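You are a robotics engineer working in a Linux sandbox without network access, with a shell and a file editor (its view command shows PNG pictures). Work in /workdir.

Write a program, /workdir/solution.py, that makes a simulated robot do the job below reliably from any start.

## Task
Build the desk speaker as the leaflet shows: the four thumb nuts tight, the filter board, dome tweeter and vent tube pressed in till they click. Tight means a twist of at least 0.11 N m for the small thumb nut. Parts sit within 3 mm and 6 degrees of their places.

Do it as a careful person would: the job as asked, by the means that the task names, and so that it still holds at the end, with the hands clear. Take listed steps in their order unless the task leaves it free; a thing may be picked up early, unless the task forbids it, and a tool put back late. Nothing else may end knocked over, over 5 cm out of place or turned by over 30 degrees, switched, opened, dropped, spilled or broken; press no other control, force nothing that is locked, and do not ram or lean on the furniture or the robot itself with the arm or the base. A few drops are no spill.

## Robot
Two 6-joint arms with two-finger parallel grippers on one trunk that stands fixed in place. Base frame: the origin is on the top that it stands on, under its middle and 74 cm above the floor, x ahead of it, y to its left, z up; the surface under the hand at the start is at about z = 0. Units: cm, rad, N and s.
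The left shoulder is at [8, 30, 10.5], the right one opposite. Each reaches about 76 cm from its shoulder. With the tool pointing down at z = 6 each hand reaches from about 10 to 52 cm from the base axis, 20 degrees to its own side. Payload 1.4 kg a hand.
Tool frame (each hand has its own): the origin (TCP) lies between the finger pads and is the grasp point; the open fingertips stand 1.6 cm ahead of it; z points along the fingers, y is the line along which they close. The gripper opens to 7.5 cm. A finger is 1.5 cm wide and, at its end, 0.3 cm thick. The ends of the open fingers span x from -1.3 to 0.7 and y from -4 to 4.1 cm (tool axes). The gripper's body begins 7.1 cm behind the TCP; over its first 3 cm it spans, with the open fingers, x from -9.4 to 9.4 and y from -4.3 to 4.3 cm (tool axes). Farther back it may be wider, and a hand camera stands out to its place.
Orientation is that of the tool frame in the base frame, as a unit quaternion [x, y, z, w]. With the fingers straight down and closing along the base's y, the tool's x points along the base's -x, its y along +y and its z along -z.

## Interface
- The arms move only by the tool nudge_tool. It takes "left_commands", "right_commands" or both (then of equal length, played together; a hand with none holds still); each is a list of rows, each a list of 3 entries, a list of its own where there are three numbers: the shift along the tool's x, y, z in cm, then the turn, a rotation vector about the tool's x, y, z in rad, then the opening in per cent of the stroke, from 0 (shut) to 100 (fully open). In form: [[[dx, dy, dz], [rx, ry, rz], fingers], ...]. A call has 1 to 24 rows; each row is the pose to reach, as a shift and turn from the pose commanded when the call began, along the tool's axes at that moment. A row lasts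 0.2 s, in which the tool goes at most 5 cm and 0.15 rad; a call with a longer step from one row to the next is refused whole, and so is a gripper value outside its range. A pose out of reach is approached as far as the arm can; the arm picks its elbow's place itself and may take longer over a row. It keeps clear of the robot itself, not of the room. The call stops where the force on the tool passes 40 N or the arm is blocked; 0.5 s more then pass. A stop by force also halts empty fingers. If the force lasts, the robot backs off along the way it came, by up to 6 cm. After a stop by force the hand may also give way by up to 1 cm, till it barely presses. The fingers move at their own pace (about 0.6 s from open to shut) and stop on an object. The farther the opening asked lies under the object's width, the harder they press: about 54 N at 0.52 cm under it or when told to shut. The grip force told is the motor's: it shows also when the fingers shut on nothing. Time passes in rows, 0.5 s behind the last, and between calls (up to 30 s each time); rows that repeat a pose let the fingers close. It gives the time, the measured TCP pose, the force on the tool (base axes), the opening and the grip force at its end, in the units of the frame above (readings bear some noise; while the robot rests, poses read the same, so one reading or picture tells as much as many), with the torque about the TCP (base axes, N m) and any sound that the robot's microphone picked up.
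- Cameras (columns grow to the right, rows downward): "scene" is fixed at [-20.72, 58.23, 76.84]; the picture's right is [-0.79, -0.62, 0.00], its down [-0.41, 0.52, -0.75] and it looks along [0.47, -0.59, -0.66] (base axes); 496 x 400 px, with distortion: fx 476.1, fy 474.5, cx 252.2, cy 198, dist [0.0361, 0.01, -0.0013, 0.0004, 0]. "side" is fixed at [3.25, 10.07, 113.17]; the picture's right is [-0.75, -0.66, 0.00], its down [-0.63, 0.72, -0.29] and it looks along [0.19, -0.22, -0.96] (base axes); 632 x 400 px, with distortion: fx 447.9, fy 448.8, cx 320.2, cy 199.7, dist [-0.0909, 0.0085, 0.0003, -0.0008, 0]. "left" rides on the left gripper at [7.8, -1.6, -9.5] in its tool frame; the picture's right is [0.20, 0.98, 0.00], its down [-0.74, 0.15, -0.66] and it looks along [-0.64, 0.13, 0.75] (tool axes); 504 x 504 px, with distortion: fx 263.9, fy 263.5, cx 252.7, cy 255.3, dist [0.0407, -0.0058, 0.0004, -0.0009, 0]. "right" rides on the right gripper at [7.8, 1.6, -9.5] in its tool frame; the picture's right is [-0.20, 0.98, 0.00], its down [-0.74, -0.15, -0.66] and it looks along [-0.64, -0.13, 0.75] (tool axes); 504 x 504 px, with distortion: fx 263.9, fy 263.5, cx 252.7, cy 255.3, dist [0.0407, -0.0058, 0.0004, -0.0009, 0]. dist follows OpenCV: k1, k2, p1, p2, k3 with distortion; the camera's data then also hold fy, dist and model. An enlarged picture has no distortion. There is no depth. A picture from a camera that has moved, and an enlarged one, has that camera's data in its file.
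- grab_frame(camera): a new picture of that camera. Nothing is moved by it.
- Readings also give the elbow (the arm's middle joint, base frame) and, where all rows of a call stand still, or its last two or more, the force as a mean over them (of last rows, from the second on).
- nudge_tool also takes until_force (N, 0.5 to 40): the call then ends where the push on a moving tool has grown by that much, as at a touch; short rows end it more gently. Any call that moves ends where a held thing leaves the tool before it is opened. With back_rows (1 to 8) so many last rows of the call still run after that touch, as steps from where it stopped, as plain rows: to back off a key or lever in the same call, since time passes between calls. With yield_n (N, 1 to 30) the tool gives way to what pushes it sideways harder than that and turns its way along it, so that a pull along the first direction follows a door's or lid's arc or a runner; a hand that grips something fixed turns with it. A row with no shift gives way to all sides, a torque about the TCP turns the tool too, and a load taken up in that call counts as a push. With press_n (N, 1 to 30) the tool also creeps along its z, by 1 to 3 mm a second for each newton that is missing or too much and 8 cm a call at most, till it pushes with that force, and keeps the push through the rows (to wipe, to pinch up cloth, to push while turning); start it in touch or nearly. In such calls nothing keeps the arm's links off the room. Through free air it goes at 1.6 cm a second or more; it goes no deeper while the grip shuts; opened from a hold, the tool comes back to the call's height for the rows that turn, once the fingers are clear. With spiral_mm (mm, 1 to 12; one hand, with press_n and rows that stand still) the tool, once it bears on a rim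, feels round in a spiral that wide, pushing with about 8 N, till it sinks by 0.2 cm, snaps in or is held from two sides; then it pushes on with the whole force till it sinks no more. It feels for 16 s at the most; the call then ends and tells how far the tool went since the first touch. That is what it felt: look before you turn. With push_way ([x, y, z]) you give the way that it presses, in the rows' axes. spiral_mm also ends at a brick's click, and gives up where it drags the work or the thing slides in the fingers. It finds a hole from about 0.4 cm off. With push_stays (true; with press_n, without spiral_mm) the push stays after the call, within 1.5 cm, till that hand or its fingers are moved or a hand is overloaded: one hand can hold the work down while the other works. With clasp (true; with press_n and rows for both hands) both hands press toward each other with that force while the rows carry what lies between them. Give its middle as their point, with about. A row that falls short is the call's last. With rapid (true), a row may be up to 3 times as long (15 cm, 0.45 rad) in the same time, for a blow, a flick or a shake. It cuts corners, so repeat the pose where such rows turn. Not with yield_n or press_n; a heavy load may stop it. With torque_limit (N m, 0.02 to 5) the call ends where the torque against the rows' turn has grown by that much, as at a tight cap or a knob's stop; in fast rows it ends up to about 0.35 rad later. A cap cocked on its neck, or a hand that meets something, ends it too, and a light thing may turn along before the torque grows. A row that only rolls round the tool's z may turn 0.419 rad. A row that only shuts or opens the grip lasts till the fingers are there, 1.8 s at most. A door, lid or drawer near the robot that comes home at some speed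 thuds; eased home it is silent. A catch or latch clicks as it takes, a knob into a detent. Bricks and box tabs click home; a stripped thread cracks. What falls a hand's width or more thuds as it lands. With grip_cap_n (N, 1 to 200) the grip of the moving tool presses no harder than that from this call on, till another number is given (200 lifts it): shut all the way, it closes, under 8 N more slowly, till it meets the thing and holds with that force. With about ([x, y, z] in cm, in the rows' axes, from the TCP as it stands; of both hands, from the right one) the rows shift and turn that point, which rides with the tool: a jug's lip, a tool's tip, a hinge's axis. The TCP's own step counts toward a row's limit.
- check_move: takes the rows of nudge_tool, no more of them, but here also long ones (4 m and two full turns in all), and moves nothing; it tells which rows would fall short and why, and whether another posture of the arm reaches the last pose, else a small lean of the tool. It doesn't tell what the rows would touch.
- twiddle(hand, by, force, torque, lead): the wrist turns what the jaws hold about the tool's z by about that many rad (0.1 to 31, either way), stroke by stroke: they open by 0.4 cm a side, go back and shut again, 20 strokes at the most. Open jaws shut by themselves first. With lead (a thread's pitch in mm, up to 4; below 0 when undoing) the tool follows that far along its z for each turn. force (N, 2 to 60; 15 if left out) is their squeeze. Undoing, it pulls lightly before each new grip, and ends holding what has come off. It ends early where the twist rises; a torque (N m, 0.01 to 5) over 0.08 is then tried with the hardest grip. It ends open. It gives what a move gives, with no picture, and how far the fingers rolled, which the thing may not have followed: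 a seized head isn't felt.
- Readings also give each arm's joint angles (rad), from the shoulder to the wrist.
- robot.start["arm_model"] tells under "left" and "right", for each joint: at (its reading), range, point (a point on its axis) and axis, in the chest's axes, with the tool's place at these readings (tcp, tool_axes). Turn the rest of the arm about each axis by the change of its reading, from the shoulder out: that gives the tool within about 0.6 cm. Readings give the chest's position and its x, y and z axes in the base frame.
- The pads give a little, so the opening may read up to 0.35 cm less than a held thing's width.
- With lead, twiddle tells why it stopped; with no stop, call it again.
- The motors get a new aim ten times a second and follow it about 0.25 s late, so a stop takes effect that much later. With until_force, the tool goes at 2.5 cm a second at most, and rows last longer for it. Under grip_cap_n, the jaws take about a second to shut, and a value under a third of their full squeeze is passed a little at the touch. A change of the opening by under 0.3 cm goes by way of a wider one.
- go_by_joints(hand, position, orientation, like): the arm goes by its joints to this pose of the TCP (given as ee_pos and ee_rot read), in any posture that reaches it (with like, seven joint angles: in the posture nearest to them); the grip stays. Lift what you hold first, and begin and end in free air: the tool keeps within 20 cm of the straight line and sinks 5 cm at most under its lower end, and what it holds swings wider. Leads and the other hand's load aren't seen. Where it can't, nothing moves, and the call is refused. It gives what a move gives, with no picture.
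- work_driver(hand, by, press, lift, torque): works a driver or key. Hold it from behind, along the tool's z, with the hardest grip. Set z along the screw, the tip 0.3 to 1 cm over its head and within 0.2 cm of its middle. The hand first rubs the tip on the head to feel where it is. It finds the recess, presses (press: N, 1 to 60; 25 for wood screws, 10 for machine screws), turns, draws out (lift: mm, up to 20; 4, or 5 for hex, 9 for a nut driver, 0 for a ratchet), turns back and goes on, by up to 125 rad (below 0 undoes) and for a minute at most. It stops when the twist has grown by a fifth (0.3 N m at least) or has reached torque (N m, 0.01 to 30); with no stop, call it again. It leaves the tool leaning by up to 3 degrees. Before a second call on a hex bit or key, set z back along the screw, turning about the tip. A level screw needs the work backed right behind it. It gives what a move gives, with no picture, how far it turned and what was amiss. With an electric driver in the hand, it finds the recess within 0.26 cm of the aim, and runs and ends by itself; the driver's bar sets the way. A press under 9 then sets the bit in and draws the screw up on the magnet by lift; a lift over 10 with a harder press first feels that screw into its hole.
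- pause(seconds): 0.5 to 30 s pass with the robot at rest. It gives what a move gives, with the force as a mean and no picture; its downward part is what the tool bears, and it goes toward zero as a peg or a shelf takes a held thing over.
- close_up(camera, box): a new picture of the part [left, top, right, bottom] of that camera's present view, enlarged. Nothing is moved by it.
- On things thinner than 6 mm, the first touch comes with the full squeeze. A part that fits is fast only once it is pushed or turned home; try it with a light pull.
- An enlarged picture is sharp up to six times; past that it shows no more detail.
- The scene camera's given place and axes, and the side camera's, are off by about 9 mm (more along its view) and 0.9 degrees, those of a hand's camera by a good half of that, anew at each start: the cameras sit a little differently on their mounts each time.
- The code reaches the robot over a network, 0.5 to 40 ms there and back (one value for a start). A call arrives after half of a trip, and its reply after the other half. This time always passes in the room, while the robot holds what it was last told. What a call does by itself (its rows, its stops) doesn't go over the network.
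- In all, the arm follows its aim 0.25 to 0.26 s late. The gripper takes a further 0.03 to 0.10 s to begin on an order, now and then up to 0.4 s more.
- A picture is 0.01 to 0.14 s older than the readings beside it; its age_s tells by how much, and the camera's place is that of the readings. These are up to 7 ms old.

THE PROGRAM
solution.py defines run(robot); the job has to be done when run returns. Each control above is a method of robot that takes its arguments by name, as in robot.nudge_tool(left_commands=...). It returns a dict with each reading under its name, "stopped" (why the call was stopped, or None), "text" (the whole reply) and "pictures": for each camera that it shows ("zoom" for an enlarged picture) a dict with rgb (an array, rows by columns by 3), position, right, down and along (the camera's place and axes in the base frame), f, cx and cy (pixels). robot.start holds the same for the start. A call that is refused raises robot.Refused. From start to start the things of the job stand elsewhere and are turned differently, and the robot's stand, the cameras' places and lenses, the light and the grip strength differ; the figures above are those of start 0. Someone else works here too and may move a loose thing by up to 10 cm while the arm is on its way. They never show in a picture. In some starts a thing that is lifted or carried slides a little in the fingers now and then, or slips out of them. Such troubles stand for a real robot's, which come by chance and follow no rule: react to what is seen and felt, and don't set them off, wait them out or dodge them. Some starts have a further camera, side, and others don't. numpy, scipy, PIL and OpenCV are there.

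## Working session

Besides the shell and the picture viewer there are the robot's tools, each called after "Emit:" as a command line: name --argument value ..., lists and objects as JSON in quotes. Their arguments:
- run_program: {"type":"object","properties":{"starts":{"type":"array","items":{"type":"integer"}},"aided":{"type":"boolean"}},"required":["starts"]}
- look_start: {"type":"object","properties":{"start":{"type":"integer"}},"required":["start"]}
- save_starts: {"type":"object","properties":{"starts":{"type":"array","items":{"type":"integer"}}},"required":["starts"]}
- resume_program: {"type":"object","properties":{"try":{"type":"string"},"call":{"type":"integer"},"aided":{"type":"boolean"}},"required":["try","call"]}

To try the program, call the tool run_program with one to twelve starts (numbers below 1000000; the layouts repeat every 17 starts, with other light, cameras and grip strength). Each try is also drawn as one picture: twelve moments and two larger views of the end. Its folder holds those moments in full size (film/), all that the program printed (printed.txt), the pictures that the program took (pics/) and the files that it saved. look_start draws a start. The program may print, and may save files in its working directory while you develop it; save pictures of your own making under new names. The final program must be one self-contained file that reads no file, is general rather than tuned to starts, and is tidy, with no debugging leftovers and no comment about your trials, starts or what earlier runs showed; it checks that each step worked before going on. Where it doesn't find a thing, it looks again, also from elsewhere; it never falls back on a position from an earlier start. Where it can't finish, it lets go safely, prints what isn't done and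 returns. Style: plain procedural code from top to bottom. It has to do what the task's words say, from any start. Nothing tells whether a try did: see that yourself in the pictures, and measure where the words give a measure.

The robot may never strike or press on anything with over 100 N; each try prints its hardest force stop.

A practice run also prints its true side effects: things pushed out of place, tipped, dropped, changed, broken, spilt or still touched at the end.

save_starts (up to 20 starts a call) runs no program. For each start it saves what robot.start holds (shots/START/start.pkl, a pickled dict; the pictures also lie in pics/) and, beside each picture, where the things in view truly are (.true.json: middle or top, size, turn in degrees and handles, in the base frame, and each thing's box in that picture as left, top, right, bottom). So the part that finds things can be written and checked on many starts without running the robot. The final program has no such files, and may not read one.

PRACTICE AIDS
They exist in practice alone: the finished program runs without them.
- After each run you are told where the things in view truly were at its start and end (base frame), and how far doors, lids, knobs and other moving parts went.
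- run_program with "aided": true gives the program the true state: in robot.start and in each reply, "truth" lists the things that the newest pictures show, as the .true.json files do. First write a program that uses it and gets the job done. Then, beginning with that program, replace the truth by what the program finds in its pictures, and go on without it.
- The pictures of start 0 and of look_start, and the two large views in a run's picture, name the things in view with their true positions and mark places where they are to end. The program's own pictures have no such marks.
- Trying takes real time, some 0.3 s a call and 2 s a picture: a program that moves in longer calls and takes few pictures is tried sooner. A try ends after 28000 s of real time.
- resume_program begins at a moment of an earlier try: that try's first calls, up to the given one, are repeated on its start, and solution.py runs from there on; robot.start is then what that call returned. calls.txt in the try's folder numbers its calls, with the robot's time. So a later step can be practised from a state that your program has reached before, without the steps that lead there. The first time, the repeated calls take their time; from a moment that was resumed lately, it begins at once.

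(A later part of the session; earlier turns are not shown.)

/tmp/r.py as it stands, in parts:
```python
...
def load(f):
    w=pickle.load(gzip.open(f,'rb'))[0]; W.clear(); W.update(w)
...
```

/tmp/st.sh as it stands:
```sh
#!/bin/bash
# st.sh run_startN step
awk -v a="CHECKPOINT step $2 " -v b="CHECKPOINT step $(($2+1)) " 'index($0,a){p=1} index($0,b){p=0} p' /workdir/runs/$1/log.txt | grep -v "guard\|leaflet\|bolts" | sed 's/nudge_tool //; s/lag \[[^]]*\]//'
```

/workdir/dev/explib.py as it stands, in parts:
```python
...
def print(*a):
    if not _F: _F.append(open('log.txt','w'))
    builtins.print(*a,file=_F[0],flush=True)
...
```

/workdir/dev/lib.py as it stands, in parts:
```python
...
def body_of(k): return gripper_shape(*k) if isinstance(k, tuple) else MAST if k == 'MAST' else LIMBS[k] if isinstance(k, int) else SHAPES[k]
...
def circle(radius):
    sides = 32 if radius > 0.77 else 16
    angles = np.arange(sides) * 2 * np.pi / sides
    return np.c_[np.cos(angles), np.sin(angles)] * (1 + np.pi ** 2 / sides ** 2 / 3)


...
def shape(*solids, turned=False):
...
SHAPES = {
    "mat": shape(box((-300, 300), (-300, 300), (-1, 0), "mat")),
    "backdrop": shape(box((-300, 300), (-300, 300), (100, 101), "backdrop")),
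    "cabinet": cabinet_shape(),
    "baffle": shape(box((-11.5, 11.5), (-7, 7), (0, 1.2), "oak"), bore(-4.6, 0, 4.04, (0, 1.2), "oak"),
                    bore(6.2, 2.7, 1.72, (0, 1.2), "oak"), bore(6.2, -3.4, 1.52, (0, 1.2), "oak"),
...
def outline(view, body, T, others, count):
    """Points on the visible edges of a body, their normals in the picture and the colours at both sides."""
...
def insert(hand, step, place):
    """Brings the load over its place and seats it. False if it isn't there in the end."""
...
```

```bash
cd /workdir; python3 - <<'P'
import glob,re,collections
S=collections.defaultdict(list)
for f in sorted(glob.glob('runs/01[89]_start*/log.txt')+glob.glob('runs/020_start*/log.txt')):
    cur=None
    for l in open(f):
        w=l.split()
        if len(w)<3: continue
        if w[1]=='PLAN' and w[3]!='None':
            cur=[0,False]; key=(w[2],int(w[5].strip(',')))
            S[key].append(cur)
        elif w[1]=='ENTER' and cur: cur[0]+=1
        elif w[1]=='PUSH' and cur: cur[1]=True
for k in sorted(S):
    L=[(n if ok else -n) for n,ok in S[k] if n]
    if L: print(k,len(L),'first',sum(x==1 for x in L),[x for x in L if x!=1])
P
/tmp/st.sh 020_start145 1 | grep -v "fit \|settle" | cut -c1-190 | head -24; /tmp/st.sh 020_start155 0 | grep -v "settle" | cut -c1-190 | head -24
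```

```text
('baffle', 8) 19 first 16 [2, 2, 2]
('baffle', 16) 6 first 6 []
('baffle', 24) 6 first 4 [2, 2]
('baffle', 36) 1 first 1 []
('baffle', 44) 1 first 0 [2]
('board', 0) 15 first 10 [2, 2, 2, 2, 3]
('board', 8) 7 first 5 [2, 2]
('board', 16) 13 first 7 [2, 2, 2, 2, 2, 2]
('brace', -24) 3 first 2 [2]
('brace', 0) 33 first 17 [2, 4, 4, -8, 2, 2, 2, 2, 2, 2, 2, 2, 2, 2, 2, 2]
('brace', 56) 1 first 0 [5]
('dowel', -16) 3 first 2 [2]
('dowel', -8) 2 first 2 []
('dowel', 0) 64 first 56 [-8, -8, -8, -8, -8, -8, -5, 2]
('dowel', 8) 36 first 33 [-8, 2, 2]
('dowel', 16) 15 first 13 [3, 2]
('dowel', 24) 13 first 10 [-8, 5, 2]
('dowel', 32) 5 first 5 []
('dowel', 36) 3 first 1 [2, -8]
('dowel', 40) 5 first 2 [3, -8, 3]
('dowel', 44) 1 first 1 []
('dowel', 48) 2 first 1 [2]
('dowel', 56) 1 first 1 []
('dowel', 64) 2 first 0 [-8, -8]
('driver', 0) 20 first 20 []
('driver', 8) 11 first 11 []
('driver', 16) 1 first 1 []
('driver', 24) 5 first 0 [-8, -8, -8, 7, -8]
('driver', 40) 1 first 0 [-8]
('driver', 48) 1 first 0 [-8]
('driver', 56) 2 first 0 [-8, -8]
('nut', -8) 3 first 3 []
('nut', 0) 71 first 71 []
('nut', 8) 9 first 7 [2, 2]
('nut', 16) 15 first 13 [-8, -8]
('nut', 24) 15 first 8 [3, 3, 3, 2, 2, 2, 2]
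('nut', 32) 11 first 5 [3, 2, 3, 2, 3, 3]
('nut', 36) 6 first 4 [2, -8]
('nut', 40) 2 first 2 []
('nut', 44) 1 first 0 [2]
('ring', 0) 12 first 12 []
('ring', 8) 14 first 9 [-8, -8, -8, -8, -8]
('ring', 16) 5 first 5 []
('ring', 24) 10 first 10 []
('tube', 0) 7 first 7 []
('tube', 8) 11 first 11 []
('tube', 16) 3 first 3 []
('tube', 24) 11 first 11 []
('tube', 64) 1 first 1 []
('tweeter', 0) 18 first 18 []
('tweeter', 8) 4 first 4 []
('tweeter', 16) 2 first 2 []
('tweeter', 24) 3 first 3 []
('tweeter', 36) 3 first 1 [2, 2]
('tweeter', 40) 1 first 1 []
[87] CHECKPOINT step 1 call 87 cpu 72 wall 408
[98] PLAN ring ('left', 0, 0, 0, True, 1.26) 
[98] travel right [ 0.52  0.06  1.27  1.19  1.57 -0.  ] 39
[99] right t=188.0 rows 12  at [ 37.96 -12.9   26.45]  F [2.1, 2.3, 3.1] gap 5.62 0.1 
[99] MAKEWAY right
[99] goal blocked [ 0.85 -2.1 ]
[99] travel left [1.53 0.79 0.99 1.37 1.55 1.55] 96
[100] left t=191.5 rows 14  at [31.16  9.61 21.21]  F [-3.5, 3.7, -4.0] gap 6.61 0.0 
[101] left t=195.0 rows 14  at [  3.32 -16.01   6.73]  F [-0.1, -5.4, 0.7] gap 6.61 0.1  left hand out of reach, approached as far as the arm can: row 14 (row 14: the arm would meet the robo
[101] goal blocked [-1.91 -2.33]
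[101] goal blocked [-1.91 -2.33]
[101] travel left [1.53 0.79 0.99 1.37 1.55 1.55] 6
[102] left t=196.0 rows 3  at [  3.2  -15.97   6.62]  F [0.1, -0.2, 1.8] gap 6.61 0.0  left hand out of reach, approached as far as the arm can: row 2 (row 2: the arm would meet the other ar
[109] PLAN ring ('left', 0, 8, 14, True, 1.48) 
[109] MAKEWAY right
[109] explore 1.0 10
[109] travel left [ 1.66  0.82  0.93  1.32  1.45 -0.94] 98
[110] left t=202.3 rows 21  at [ 3.22 -0.47 25.72]  F [-1.2, 0.4, -2.2] gap 6.61 0.0 
[111] left t=207.0 rows 21  at [  2.35 -15.8    5.61]  F [-0.3, -7.8, 1.8] gap 6.61 0.1  left hand out of reach, approached as far as the arm can: row 21 (row 21: the arm would meet the robo
[111] travel left [ 1.66  0.82  0.93  1.32  1.45 -0.94] 7
[112] left t=207.9 rows 3  at [  2.29 -15.79   5.53]  F [-0.2, 0.3, -0.7] gap 6.61 0.1  left hand out of reach, approached as far as the arm can: row 2 (row 2: the arm would meet the robot's
[113] PLAN ring ('left', 0, 0, 10, True, 2.12) 
[113] MAKEWAY right
[113] goal blocked [ 0.84 -1.89]
[37] CHECKPOINT step 0 call 37 cpu 27 wall 175
[38] fit scene pic19 cabinet loose share 0.60 col 0.98 blur 0.1 d [ 0.   -0.01  0.  ] [ 0.  0. -0.]
[38] fit scene pic19 baffle loose share 0.62 col 0.99 blur 0.1 d [-0.    0.    0.01] [0. 0. 0.]
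[38] fit scene pic19 holder loose share 0.50 col 0.97 blur 0.0 d [0. 0. 0.] [ 0.  0. -0.]
[38] fit scene pic19 driver loose share 0.67 col 0.69 blur 1.2 d [0.04 0.02 0.  ] [-0.  0.  0.]
[39] fit side pic20 cabinet loose share 0.58 col 0.98 blur 0.1 d [ 0.   -0.02  0.  ] [ 0.  0. -0.]
[39] fit side pic20 baffle loose share 0.56 col 0.99 blur 0.1 d [-0.    0.    0.01] [ 0. -0. -0.]
[39] fit side pic20 holder loose share 0.51 col 0.99 blur 0.1 d [0. 0. 0.] [ 0. -0.  0.]
[39] fit side pic20 driver loose share 0.59 col 0.62 blur 1.1 d [0.01 0.   0.  ] [ 0.  0. -0.]
[39] BRING ('left', 0, array([30., 27.,  0.]))
[39] travel left [ 0.49  0.59  1.13  1.4   1.56 -0.77] 51
[40] left t=74.9 rows 19  at [41.77 14.26 10.43]  F [-4.2, 1.9, -1.1] gap 3.03 0.1 
[41] fit left pic21 cabinet loose share 0.63 col 0.92 blur 4.5 d [-0.2  -0.17 -0.24] [-0.1  0.5 -0.3]
[42] left t=78.1 rows 12  at [41.58 14.22  6.55]  F [0.2, -0.1, -0.3] gap 3.03 0.0 
[43] fit left pic22 cabinet loose share 0.58 col 0.94 blur 3.3 d [-0.08  0.18  0.06] [0.3 0.  0.1]
[44] left t=80.5 rows 9  at [41.59 14.07  6.28]  F [-1.3, 0.0, -0.3] gap 3.03 0.1 
[45] left t=82.9 rows 9  at [41.67 14.24  6.23]  F [2.5, -1.6, 0.5] gap 3.03 0.0 
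[46] left t=84.0 rows 2  at [41.68 14.15  6.19]  F [1.1, -0.7, 0.0] gap 1.66 60.4 
[47] left t=85.2 rows 2  at [41.72 14.16  6.19]  F [0.4, -0.7, 0.8] gap 3.08 0.1 
[48] left t=86.5 rows 4  at [41.53 14.23  9.98]  F [-1.1, 1.5, -2.3] gap 3.08 0.0 
[48] BRING ('left', 0, array([30., 27.,  0.]))
[48] travel left [ 0.49  0.59  1.14  1.39  1.56 -0.77] 6
[49] left t=88.5 rows 3  at [41.55 14.19 10.14]  F [-0.6, 0.5, -1.0] gap 3.08 0.1 
[50] fit left pic23 cabinet loose share 0.66 col 0.93 blur 11.9 d [ 0.06 -0.15 -0.04] [-0.1  0.1 -0.1]
```

```bash
cd /workdir; /tmp/st.sh 020_start155 8 | grep -v "settle\|bolt turn\|try " | cut -c1-175 | awk 'NR>14 && NR<62'; echo ...;  /tmp/st.sh 020_start155 8 | grep -v "settle\|bolt turn\|try " | cut -c1-175 | grep -A32 "PLAN driver ('left', 0, 8" | head -40
```

```text
[353] right t=577.3 rows 9  at [66.46  3.1   5.04]  F [0.5, 1.2, -0.7] gap 2.36 0.1 
[354] fit right pic113 driver loose share 0.49 col 0.68 blur 8.1 d [0.62 0.23 0.49] [ 0.3 -0.  -0.4]
[355] right t=580.8 rows 11  at [68.87  3.95  4.88]  F [3.2, 1.7, -0.3] gap 2.36 0.1 
[356] fit right pic114 driver loose share 0.54 col 0.71 blur 6.1 d [ 0.03 -0.06 -0.02] [-0.1  0.1 -0. ]
[357] right t=583.3 rows 9  at [69.15  4.45  5.02]  F [-1.1, -0.2, -1.1] gap 2.36 0.1 
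[358] right t=585.7 rows 9  at [68.98  4.3   4.36]  F [0.2, 0.1, -0.3] gap 2.36 0.1 
[359] right t=588.0 rows 9  at [69.11  4.35  5.07]  F [-2.0, -0.7, 0.0] gap 2.36 0.0 
[360] right t=589.7 rows 6  at [70.1   4.77  4.61]  F [-6.3, -3.5, 1.0] gap 2.36 0.0 
[361] right t=592.2 rows 2 {'grip_cap_n': 15} at [70.48  4.94  5.8 ]  F [1.9, 0.7, 0.8] gap 0.43 19.1 
[362] right t=597.3 rows 23  at [63.06 -8.79  5.46]  F [0.8, 1.1, -1.1] gap 0.5 15.9 
[363] right t=598.5 rows 2 {'grip_cap_n': 200} at [62.86 -8.95  5.02]  F [0.4, -0.5, -1.4] gap 2.45 0.1 
[364] right t=600.4 rows 7  at [ 59.72 -10.73   5.85]  F [1.8, 1.4, -1.3] gap 2.45 0.1 
[365] fit right pic115 driver loose share 0.34 col 0.78 blur 13.6 d [ 0.75  1.22 -0.23] [-0.2  0.3  0. ]
[365] fit right pic115 driver loose share 0.34 col 0.78 blur 34.4 d [ 0.81  1.23 -0.25] [-0.2  0.3 -0.1]
[365] lost driver [68.02 -6.12  0.02]
[366] FOUND driver [67.68 -5.13  0.  ] yaw 0 
[366] PLAN driver ('right', 0, 56, 2, True, 2.1) 
[366] travel right [ 0.33  0.8   1.11  0.28  1.42 -0.08] 42
[367] right t=606.3 rows 17  at [64.49 -7.38  9.48]  F [-0.1, 0.1, 0.6] gap 3.4 0.1 
[368] fit right pic117 driver loose share 0.37 col 0.63 blur 8.9 d [ 0.15 -0.23  0.1 ] [-0.1  0.   0.1]
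[368] fit right pic117 driver loose share 0.00 col 0.00 blur 17.6 d [0. 0. 0.] [0. 0. 0.]
[369] fit right pic118 driver loose share 0.35 col 0.64 blur 8.2 d [ 0.17 -0.24  0.1 ] [-0.1  0.   0.1]
[369] fit right pic118 driver loose share 0.21 col 0.66 blur 74.5 d [ 2.84  1.04 -0.35] [-0.2  0.5 -0.5]
[369] lost driver [67.68 -5.13  0.  ]
[370] tile side 1619.2492328537655 [67.  -7.   0.5]
[371] fit side pic120 holder loose share 0.93 col 0.99 blur 0.3 d [-0.07 -0.01 -0.11] [-0.   0.1  0. ]
[371] fit side pic120 tweeter loose share 0.65 col 0.92 blur 2.9 d [-0.02 -0.   -0.01] [-0.  0.  0.]
[371] fit side pic120 tube loose share 0.75 col 0.98 blur 2.1 d [-0.01  0.01 -0.02] [-0.  0. -0.]
[371] fit side pic120 nut loose share 0.70 col 0.95 blur 0.8 d [ 0.01  0.   -0.01] [ 0. -0.  0.]
[371] fit side pic120 nut loose share 0.64 col 0.94 blur 0.8 d [-0.01  0.   -0.01] [ 0.  0. -0.]
[371] fit side pic120 nut loose share 0.62 col 0.96 blur 0.7 d [-0.   -0.   -0.02] [-0. -0.  0.]
[371] FOUND driver [67.53 -5.67 -0.  ] yaw -0 
[371] PLAN driver ('right', 0, 56, 3, True, 3.37) 
[371] travel right [ 0.26  0.87  0.98  0.4   1.15 -0.29] 18
[372] right t=612.6 rows 7  at [64.55 -8.    9.38]  F [-8.3, -1.7, -1.0] gap 3.4 0.0 
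[373] fit right pic121 driver loose share 0.31 col 0.62 blur 10.4 d [0.27 0.48 0.12] [-0.1  0.1  0. ]
[373] fit right pic121 driver loose share 0.19 col 0.66 blur 18.3 d [ 1.33  1.32 -0.08] [-0.5  0.5 -0.1]
[374] fit right pic122 driver loose share 0.29 col 0.63 blur 9.7 d [0.24 0.46 0.13] [-0.1  0.1  0. ]
[374] fit right pic122 driver loose share 0.19 col 0.64 blur 74.0 d [ 2.64  2.43 -0.33] [-0.3  0.4 -0.1]
[374] lost driver [67.53 -5.67  0.  ]
[375] tile side 1420.6617889901015 [ 67.  -10.    0.5]
[376] fit side pic124 holder loose share 0.95 col 0.99 blur 0.2 d [-0.03 -0.01 -0.04] [ 0. -0. -0.]
[376] fit side pic124 tweeter loose share 0.59 col 0.92 blur 2.9 d [-0.01 -0.   -0.01] [-0.  0.  0.]
[376] fit side pic124 tube loose share 0.82 col 0.98 blur 2.1 d [-0.01 -0.   -0.02] [-0.  0. -0.]
[376] fit side pic124 nut loose share 0.71 col 0.93 blur 0.8 d [-0.01  0.   -0.01] [-0.  0. -0.]
[376] fit side pic124 nut loose share 0.52 col 0.56 blur 0.8 d [-0.  0. -0.] [ 0.  0. -0.]
[376] fit side pic124 nut loose share 0.70 col 0.96 blur 0.7 d [-0.   -0.   -0.02] [-0. -0. -0.]
...
[457] PLAN driver ('left', 0, 8, 21, True, 0.99) 
[457] travel right [-0.   -0.16  1.49  1.25  1.58  0.02] 59
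[458] right t=794.8 rows 17  at [ 35.13 -30.04  26.4 ]  F [2.9, 0.3, 3.3] gap 3.05 0.1 
[458] travel left [0.16 0.73 0.92 1.34 1.59 0.16] 47
[459] left t=797.8 rows 12  at [49.45 22.91 10.14]  F [1.0, 0.2, -0.4] gap 3.45 0.1 
[460] fit left pic141 driver loose share 0.00 col 0.00 blur 7.1 d [0. 0. 0.] [0. 0. 0.]
[460] fit left pic141 driver loose share 0.00 col 0.00 blur 18.7 d [0. 0. 0.] [0. 0. 0.]
[461] fit left pic142 driver loose share 0.00 col 0.00 blur 6.1 d [0. 0. 0.] [0. 0. 0.]
[461] fit left pic142 driver loose share 0.00 col 0.00 blur 85.4 d [0. 0. 0.] [0. 0. 0.]
[461] lost driver [49.71 22.82  0.  ]
[462] FOUND driver [48.52 21.16  0.03] yaw 0 
[462] PLAN driver ('left', 0, 0, 5, True, 1.27) 
[462] travel left [0.11 0.67 1.03 1.42 1.56 1.42] 16
[463] left t=805.0 rows 13  at [48.67 21.05  9.89]  F [3.8, 0.1, 1.3] gap 3.45 0.0 
[464] fit left pic144 driver loose share 0.79 col 0.95 blur 12.9 d [ 0.03 -0.08  0.22] [ 0.1 -0.   0. ]
[464] PLAN driver ('left', 0, 8, 3, True, 1.18) 
[464] travel left [0.2  0.68 0.99 1.32 1.6  0.25] 14
[465] left t=808.6 rows 13  at [48.1  21.16 10.04]  F [-1.8, 1.0, -1.3] gap 3.45 0.1 
[466] fit left pic145 driver loose share 0.77 col 0.93 blur 3.6 d [-0.04 -0.    0.1 ] [-0. -0.  0.]
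[467] left t=811.7 rows 12  at [48.6  21.08  6.27]  F [1.3, -0.4, 0.9] gap 3.45 0.0 
[468] left t=814.0 rows 9  at [48.3  21.15  5.41]  F [-1.0, 0.2, 0.1] gap 3.45 0.0 
[469] left t=816.3 rows 9  at [48.42 21.12  5.66]  F [-1.3, 0.7, -0.5] gap 3.45 0.0 
[470] left t=817.5 rows 2  at [48.41 21.13  5.74]  F [-2.6, 0.7, 1.0] gap 2.26 60.0 
[471] left t=819.0 rows 5  at [48.3  21.21  8.69]  F [-3.4, 0.6, -5.5] gap 2.26 60.7 
[471] sag [ 0.26  0.11  1.04 -0.01  0.02  0.  ]
[472] left t=819.9 rows 2  at [48.38 21.21  9.83]  F [-4.5, 0.7, -5.4] gap 2.26 59.8 
[473] fit left pic146 driver held share 0.73 col 0.89 blur 2.4 d [ 0.01 -0.03  0.1 ] [-0.3  0.2 -0. ]
[473] fit left pic146 driver held share 0.72 col 0.88 blur 8.1 d [ 0.   -0.03  0.11] [-0.3  0.2 -0. ]
[473] travel left [ 0.34 -0.04  1.71  1.32  1.5  -0.45] 41
[474] left t=823.2 rows 12  at [30.22 22.78 16.21]  F [0.3, 0.0, -1.9] gap 2.26 59.7 
[475] fit left pic147 baffle fitted share 0.52 col 0.90 blur 3.6 d [ 0.23 -0.01 -0.02] [-0.1  0.   0.3]
[476] fit left pic148 driver held share 0.66 col 0.91 blur 1.1 d [-0.   -0.01  0.01] [-0.   0.1 -0. ]
[477] left t=825.8 rows 9  at [30.18 22.8  15.88]  F [0.3, -0.4, -4.4] gap 2.26 59.4 
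[478] left t=828.5 rows 11  at [30.48 22.74 12.47]  F [0.9, -0.4, -3.8] gap 2.26 59.4 
[479] fit left pic149 baffle fitted share 0.56 col 0.92 blur 1.6 d [-0.04 -0.02  0.02] [-0.1 -0.  -0.2]
[479] fit left pic149 driver held share 0.60 col 0.90 blur 0.8 d [-0.01 -0.    0.  ] [-0.1  0.1  0. ]
[479] fit left pic149 driver held share 0.60 col 0.89 blur 7.9 d [-0.01 -0.    0.  ] [-0.1  0.1 -0. ]
[480] left t=831.3 rows 9  at [30.34 22.78 12.08]  F [0.3, 0.1, -3.4] gap 2.26 59.7 
[481] left t=832.8 rows 5  at [30.4  22.72 11.14]  F [1.2, 0.1, -3.0] gap 2.26 59.7 
[481] ENTER driver 0 [ 0.05  0.01 -0.64] [ 0.07 -0.01  0.06]
```

```bash
cd /workdir/runs/020_start155; python3 - <<'P'
import cv2,numpy as np
ims=[cv2.resize(cv2.imread(f'f{n}.jpg'),(450,450)) for n in (115,117,121)]
cv2.imwrite('/tmp/a.png',np.hstack(ims))
P
```

```text
[ WARN:0@0.007] global loadsave.cpp:275 findDecoder imread_('f115.jpg'): can't open/read file: check file path/integrity
Traceback (most recent call last):
  File "<stdin>", line 2, in <module>
cv2.error: OpenCV(4.12.0) /io/opencv/modules/imgproc/src/resize.cpp:4208: error: (-215:Assertion failed) !ssize.empty() in function 'resize'
```

```bash
cd /workdir/runs/020_start155; ls f1[12]*.jpg | tr '\n' ' '; python3 - <<'P'
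import cv2,numpy as np
ims=[cv2.resize(cv2.imread(f'f{n}.jpg'),(450,450)) for n in (114,117,121)]
cv2.imwrite('/tmp/a.png',np.hstack(ims))
P
```

```text
f113.jpg [ WARN:0@0.006] global loadsave.cpp:275 findDecoder imread_('f114.jpg'): can't open/read file: check file path/integrity
Traceback (most recent call last):
  File "<stdin>", line 2, in <module>
cv2.error: OpenCV(4.12.0) /io/opencv/modules/imgproc/src/resize.cpp:4208: error: (-215:Assertion failed) !ssize.empty() in function 'resize'
```

```bash
cd /workdir; python3 - <<'P'
import sys,glob,cv2,numpy as np,pickle
sys.path.insert(0,'/workdir/dev')
import lib; from lib import *
R='/workdir/runs/020_start155'
fs=sorted(f for f in glob.glob(R+'/pics/*.png') if not f.split('/')[-1].startswith('000_'))
F=pickle.load(open(R+'/fits.pkl','rb')); calls=pickle.load(open(R+'/calls.pkl','rb'))
metas=[p for n,a,r in calls for p in r['pictures'].values()]
out=[]
for pic in (115,117,121):
    f=next(f for f in F if f['pic']==pic and f['kind']=='driver'); m=metas[pic-1]; im=cv2.imread(fs[pic-1])
    view=dict(focal=np.array([m['f']]*2),centre=np.array([m['cx'],m['cy']]),size=np.array(im.shape[1::-1]))
    for u in outline(view,SHAPES['driver'],f['fitted'],[(body_of(k),T) for k,T in f['others']],500)[1]: cv2.circle(im,tuple(np.round(u).astype(int).tolist()),1,(255,0,255),-1)
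    out.append(cv2.resize(im,(500,500)))
cv2.imwrite('/tmp/a.png',np.hstack(out))
P
```

```text
(no output)
```

View /tmp/a.png

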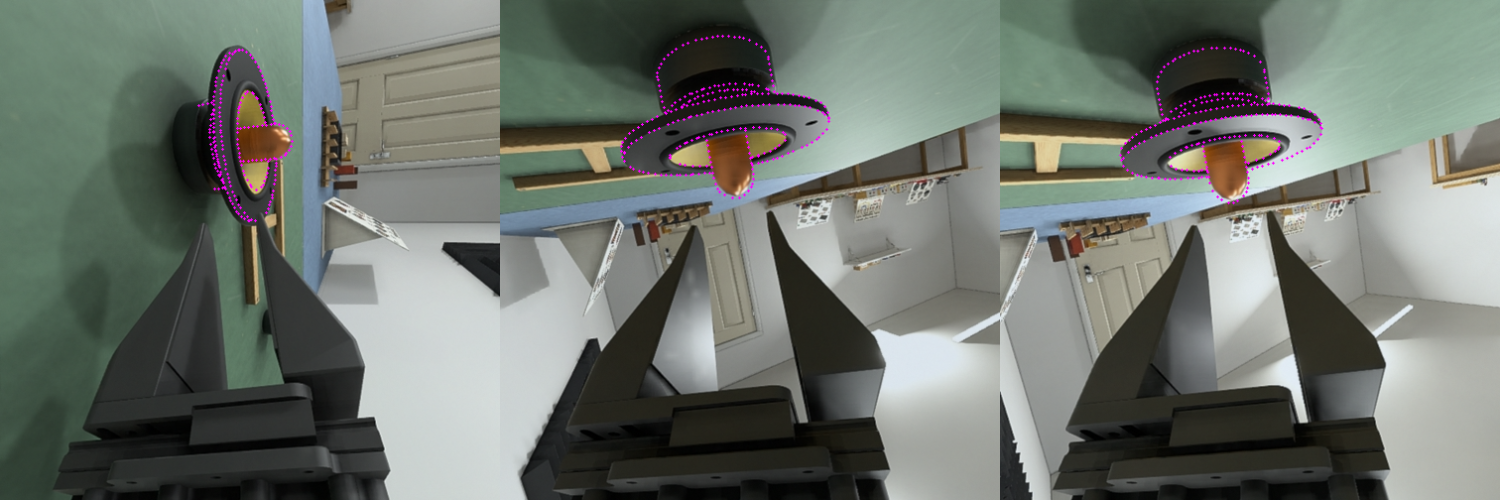

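```bash
cd /workdir; /tmp/st.sh 020_start183 0 | grep -v "settle\|bolt turn\|try \|fit scene.*\(baffle\|holder\|driver\)\|fit side.*\(baffle\|holder\|driver\)" | cut -c1-185 | awk '/BRING/{p=1} p' | grep -v "fit left.*board\|fit right.*board" | awk 'NR>10' | grep -v "right t=" | head -64
```

```text
[50] left t=92.9 rows 2  at [43.75 -5.67  8.99]  F [-3.0, 4.0, -9.5] gap 1.17 57.5 
[51] fit left pic27 cabinet held share 0.55 col 0.93 blur 4.6 d [-0.03  0.02 -0.07] [ 0.5 -0.2 -0.3]
[51] fit left pic27 cabinet held share 0.55 col 0.93 blur 12.0 d [-0.03  0.02 -0.07] [ 0.5 -0.2 -0.3]
[51] explore 1.0 None
[51] travel left [-0.05 -0.43  2.34  0.7   1.55 -0.05] 89
[51] sag [ 0.92  0.67  0.4  -0.03  0.04  0.03]
[52] left t=106.7 rows 17  at [30.11 29.62  6.53]  F [-0.1, -1.4, -0.2] gap 1.17 57.7 
[52] sag [ 2.09 -0.85  1.93  0.04 -0.   -0.04]
[53] fit left pic28 cabinet held share 0.54 col 0.96 blur 1.2 d [ 0.03  0.01 -0.02] [ 0.1 -0.3  0. ]
[54] left t=109.3 rows 10  at [31.   30.1   6.67]  F [-1.3, -0.4, -5.5] gap 1.17 58.1 
[55] left t=110.7 rows 4  at [31.1  30.22  6.44]  F [-0.8, -0.8, 1.5] gap 1.17 57.5 
[56] left t=111.4 rows 1  at [31.11 30.18  6.47]  F [-1.9, -0.2, -5.5] gap 1.17 58.1 
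[57] left t=112.6 rows 2  at [32.22 29.83  7.16]  F [0.0, -0.2, -0.9] gap 2.59 0.0 
[58] left t=113.9 rows 4  at [33.79 29.48 12.73]  F [-0.1, -0.5, -1.0] gap 2.59 0.2 
[58] sag [-2.13 -0.36 -0.41  0.03 -0.09 -0.02]
[59] fit left pic29 cabinet loose share 0.44 col 0.89 blur 10.3 d [0.2  0.48 0.12] [ 0.  -0.3 -0.2]
[59] PLAN board ('right', 0, 0, 12, False, 1.01) 
[59] travel left [-0.71 -0.16  1.49  1.22  1.59 -0.02] 39
[60] left t=117.3 rows 8  at [29.07 48.78 26.33]  F [-0.7, -1.4, -2.7] gap 2.59 0.0 
[60] travel right [0.33 0.03 2.08 1.03 1.53 0.41] 26
[67] travel right [ 1.31  0.55  1.38  1.19  1.53 -1.84] 62
[75] PLAN board ('left', 0, 16, 0, True, 1.18) 
[75] travel right [ 0.   -0.14  1.49  1.2   1.54  0.  ] 53
[77] travel left [ 0.96 -0.11  2.19  0.92  1.8   0.94] 59
[78] left t=157.0 rows 15  at [20.42  9.31  5.95]  F [0.6, 1.0, 1.7] gap 5.97 0.0 
[80] fit left pic34 cabinet loose share 0.28 col 0.94 blur 2.8 d [-0.5   0.38 -0.31] [0.1 0.4 0.5]
[80] fit left pic34 cabinet loose share 0.30 col 0.87 blur 43.7 d [-1.16 -1.61 -0.06] [ 0.1  0.  -8.7]
[80] fit left pic34 baffle loose share 0.69 col 0.93 blur 2.5 d [ 0.16  0.09 -0.24] [-0.1 -0.1 -0.1]
[80] fit left pic34 holder loose share 0.71 col 0.87 blur 4.0 d [-0.03 -0.14 -0.03] [ 0.   0.1 -0.1]
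[80] fit left pic34 driver loose share 0.25 col 0.58 blur 0.7 d [0.02 0.08 0.19] [ 0.2 -0.3  0.1]
[80] fit left pic34 driver loose share 0.00 col 0.00 blur 24.7 d [0. 0. 0.] [0. 0. 0.]
[81] left t=162.3 rows 10  at [20.75  9.28  3.46]  F [-1.0, 0.2, -0.1] gap 5.97 0.0 
[82] left t=164.6 rows 9  at [20.72  9.22  3.03]  F [1.3, -0.8, 0.7] gap 5.97 0.1 
[83] left t=167.0 rows 9  at [20.59  9.39  2.85]  F [-0.5, 1.4, 0.0] gap 5.97 0.0 
[84] left t=169.3 rows 9  at [20.71  9.34  2.95]  F [-0.3, 0.8, -0.5] gap 5.97 0.0 
[85] left t=171.0 rows 2  at [20.69  9.35  2.96]  F [-0.5, 0.8, -0.1] gap 4.66 57.4 
[86] left t=172.5 rows 5  at [20.58  9.52  6.62]  F [-0.1, 0.6, -1.5] gap 4.66 58.2 
[87] travel left [0.16 0.2  1.64 1.02 1.62 0.12] 46
[88] left t=178.2 rows 13  at [40.64 23.44 11.49]  F [3.2, -1.9, 0.3] gap 4.66 57.9 
[89] fit left pic36 cabinet loose share 0.41 col 0.85 blur 6.2 d [-0.14 -0.06 -0.11] [-0.2  0.1  0.3]
[91] left t=181.9 rows 9  at [40.51 23.55 10.99]  F [-0.3, -0.8, -0.3] gap 4.66 57.9 
[92] left t=185.0 rows 13  at [40.58 23.65  5.31]  F [-1.2, -0.8, -3.3] gap 4.66 57.9 
[93] fit left pic38 cabinet loose share 0.06 col 0.81 blur 7.0 d [-0.04 -0.16 -0.06] [-0.2  0.1 -0.1]
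[94] left t=189.8 rows 9  at [40.43 23.55  4.97]  F [-2.1, 0.3, -0.4] gap 4.66 57.7 
[95] left t=192.2 rows 9  at [40.43 23.62  4.98]  F [-3.2, -0.6, 1.2] gap 4.66 57.5 
[96] left t=194.5 rows 9  at [40.45 23.63  4.94]  F [-5.7, 1.1, 0.7] gap 4.66 58.1 
[97] left t=196.0 rows 5  at [40.38 23.66  4.75]  F [-3.5, 0.0, 8.2] gap 4.66 57.8 
[97] ENTER board 0 [-0.29  0.1   0.13] [0.28 0.42 0.06]
[98] left t=197.2 rows 3  at [40.36 23.68  4.82]  F [-1.2, 0.0, -0.1] gap 4.66 57.6 
[99] left t=199.5 rows 9  at [40.38 23.61  4.93]  F [-1.8, -1.0, -0.7] gap 4.66 57.9 
[100] fit left pic39 cabinet loose share 0.12 col 0.82 blur 6.0 d [ 0.03 -0.23 -0.06] [-0.3  0.1 -0.1]
[101] fit scene pic40 cabinet loose share 0.23 col 0.84 blur 2.1 d [-0.37 -0.41 -0.1 ] [-0.1 -0.   0.1]
[102] fit side pic41 cabinet loose share 0.31 col 0.88 blur 2.0 d [-0.46  0.15  0.02] [ 0.1 -0.   0. ]
[102] fit side pic41 cabinet loose share 0.86 col 0.98 blur 13.5 d [-1.7  -0.02 -0.02] [-0.1  0.  -0.2]
[102] MOVED cabinet [-1.7  -0.02 -0.02 -0.    0.   -0.  ]
[103] left t=205.9 rows 10  at [39.94 23.52  5.32]  F [0.9, 0.3, -1.2] gap 4.66 57.7 
[104] left t=211.2 rows 24  at [39.2  23.49  4.1 ]  F [3.8, -0.9, 4.2] gap 4.66 58.2  heard: snap
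[104] ENTER board 1 [ 0.22 -0.03 -0.5 ] [ 0.17 -0.1   0.04]
[105] left t=212.6 rows 4 {'until_force': 14} at [39.18 23.55  4.02]  F [1.7, -1.3, 13.2] gap 4.66 57.9 
[106] left t=213.7 rows 3  at [39.19 23.58  4.07]  F [0.1, -0.5, 4.6] gap 4.66 57.6 
[106] PUSH board [ 0.25  0.05 -0.16] [ 0.06 -0.8   0.18]
[107] left t=215.3 rows 2  at [39.21 23.56  4.13]  F [-0.2, -0.5, -0.5] gap 5.56 0.0 
[108] left t=217.2 rows 7  at [39.26 23.46 10.95]  F [-2.4, 0.1, -1.8] gap 5.56 0.1 
[109] fit left pic42 cabinet loose share 0.44 col 0.94 blur 9.6 d [ 0.11 -0.01 -0.04] [ 0.   0.  -0.1]
```

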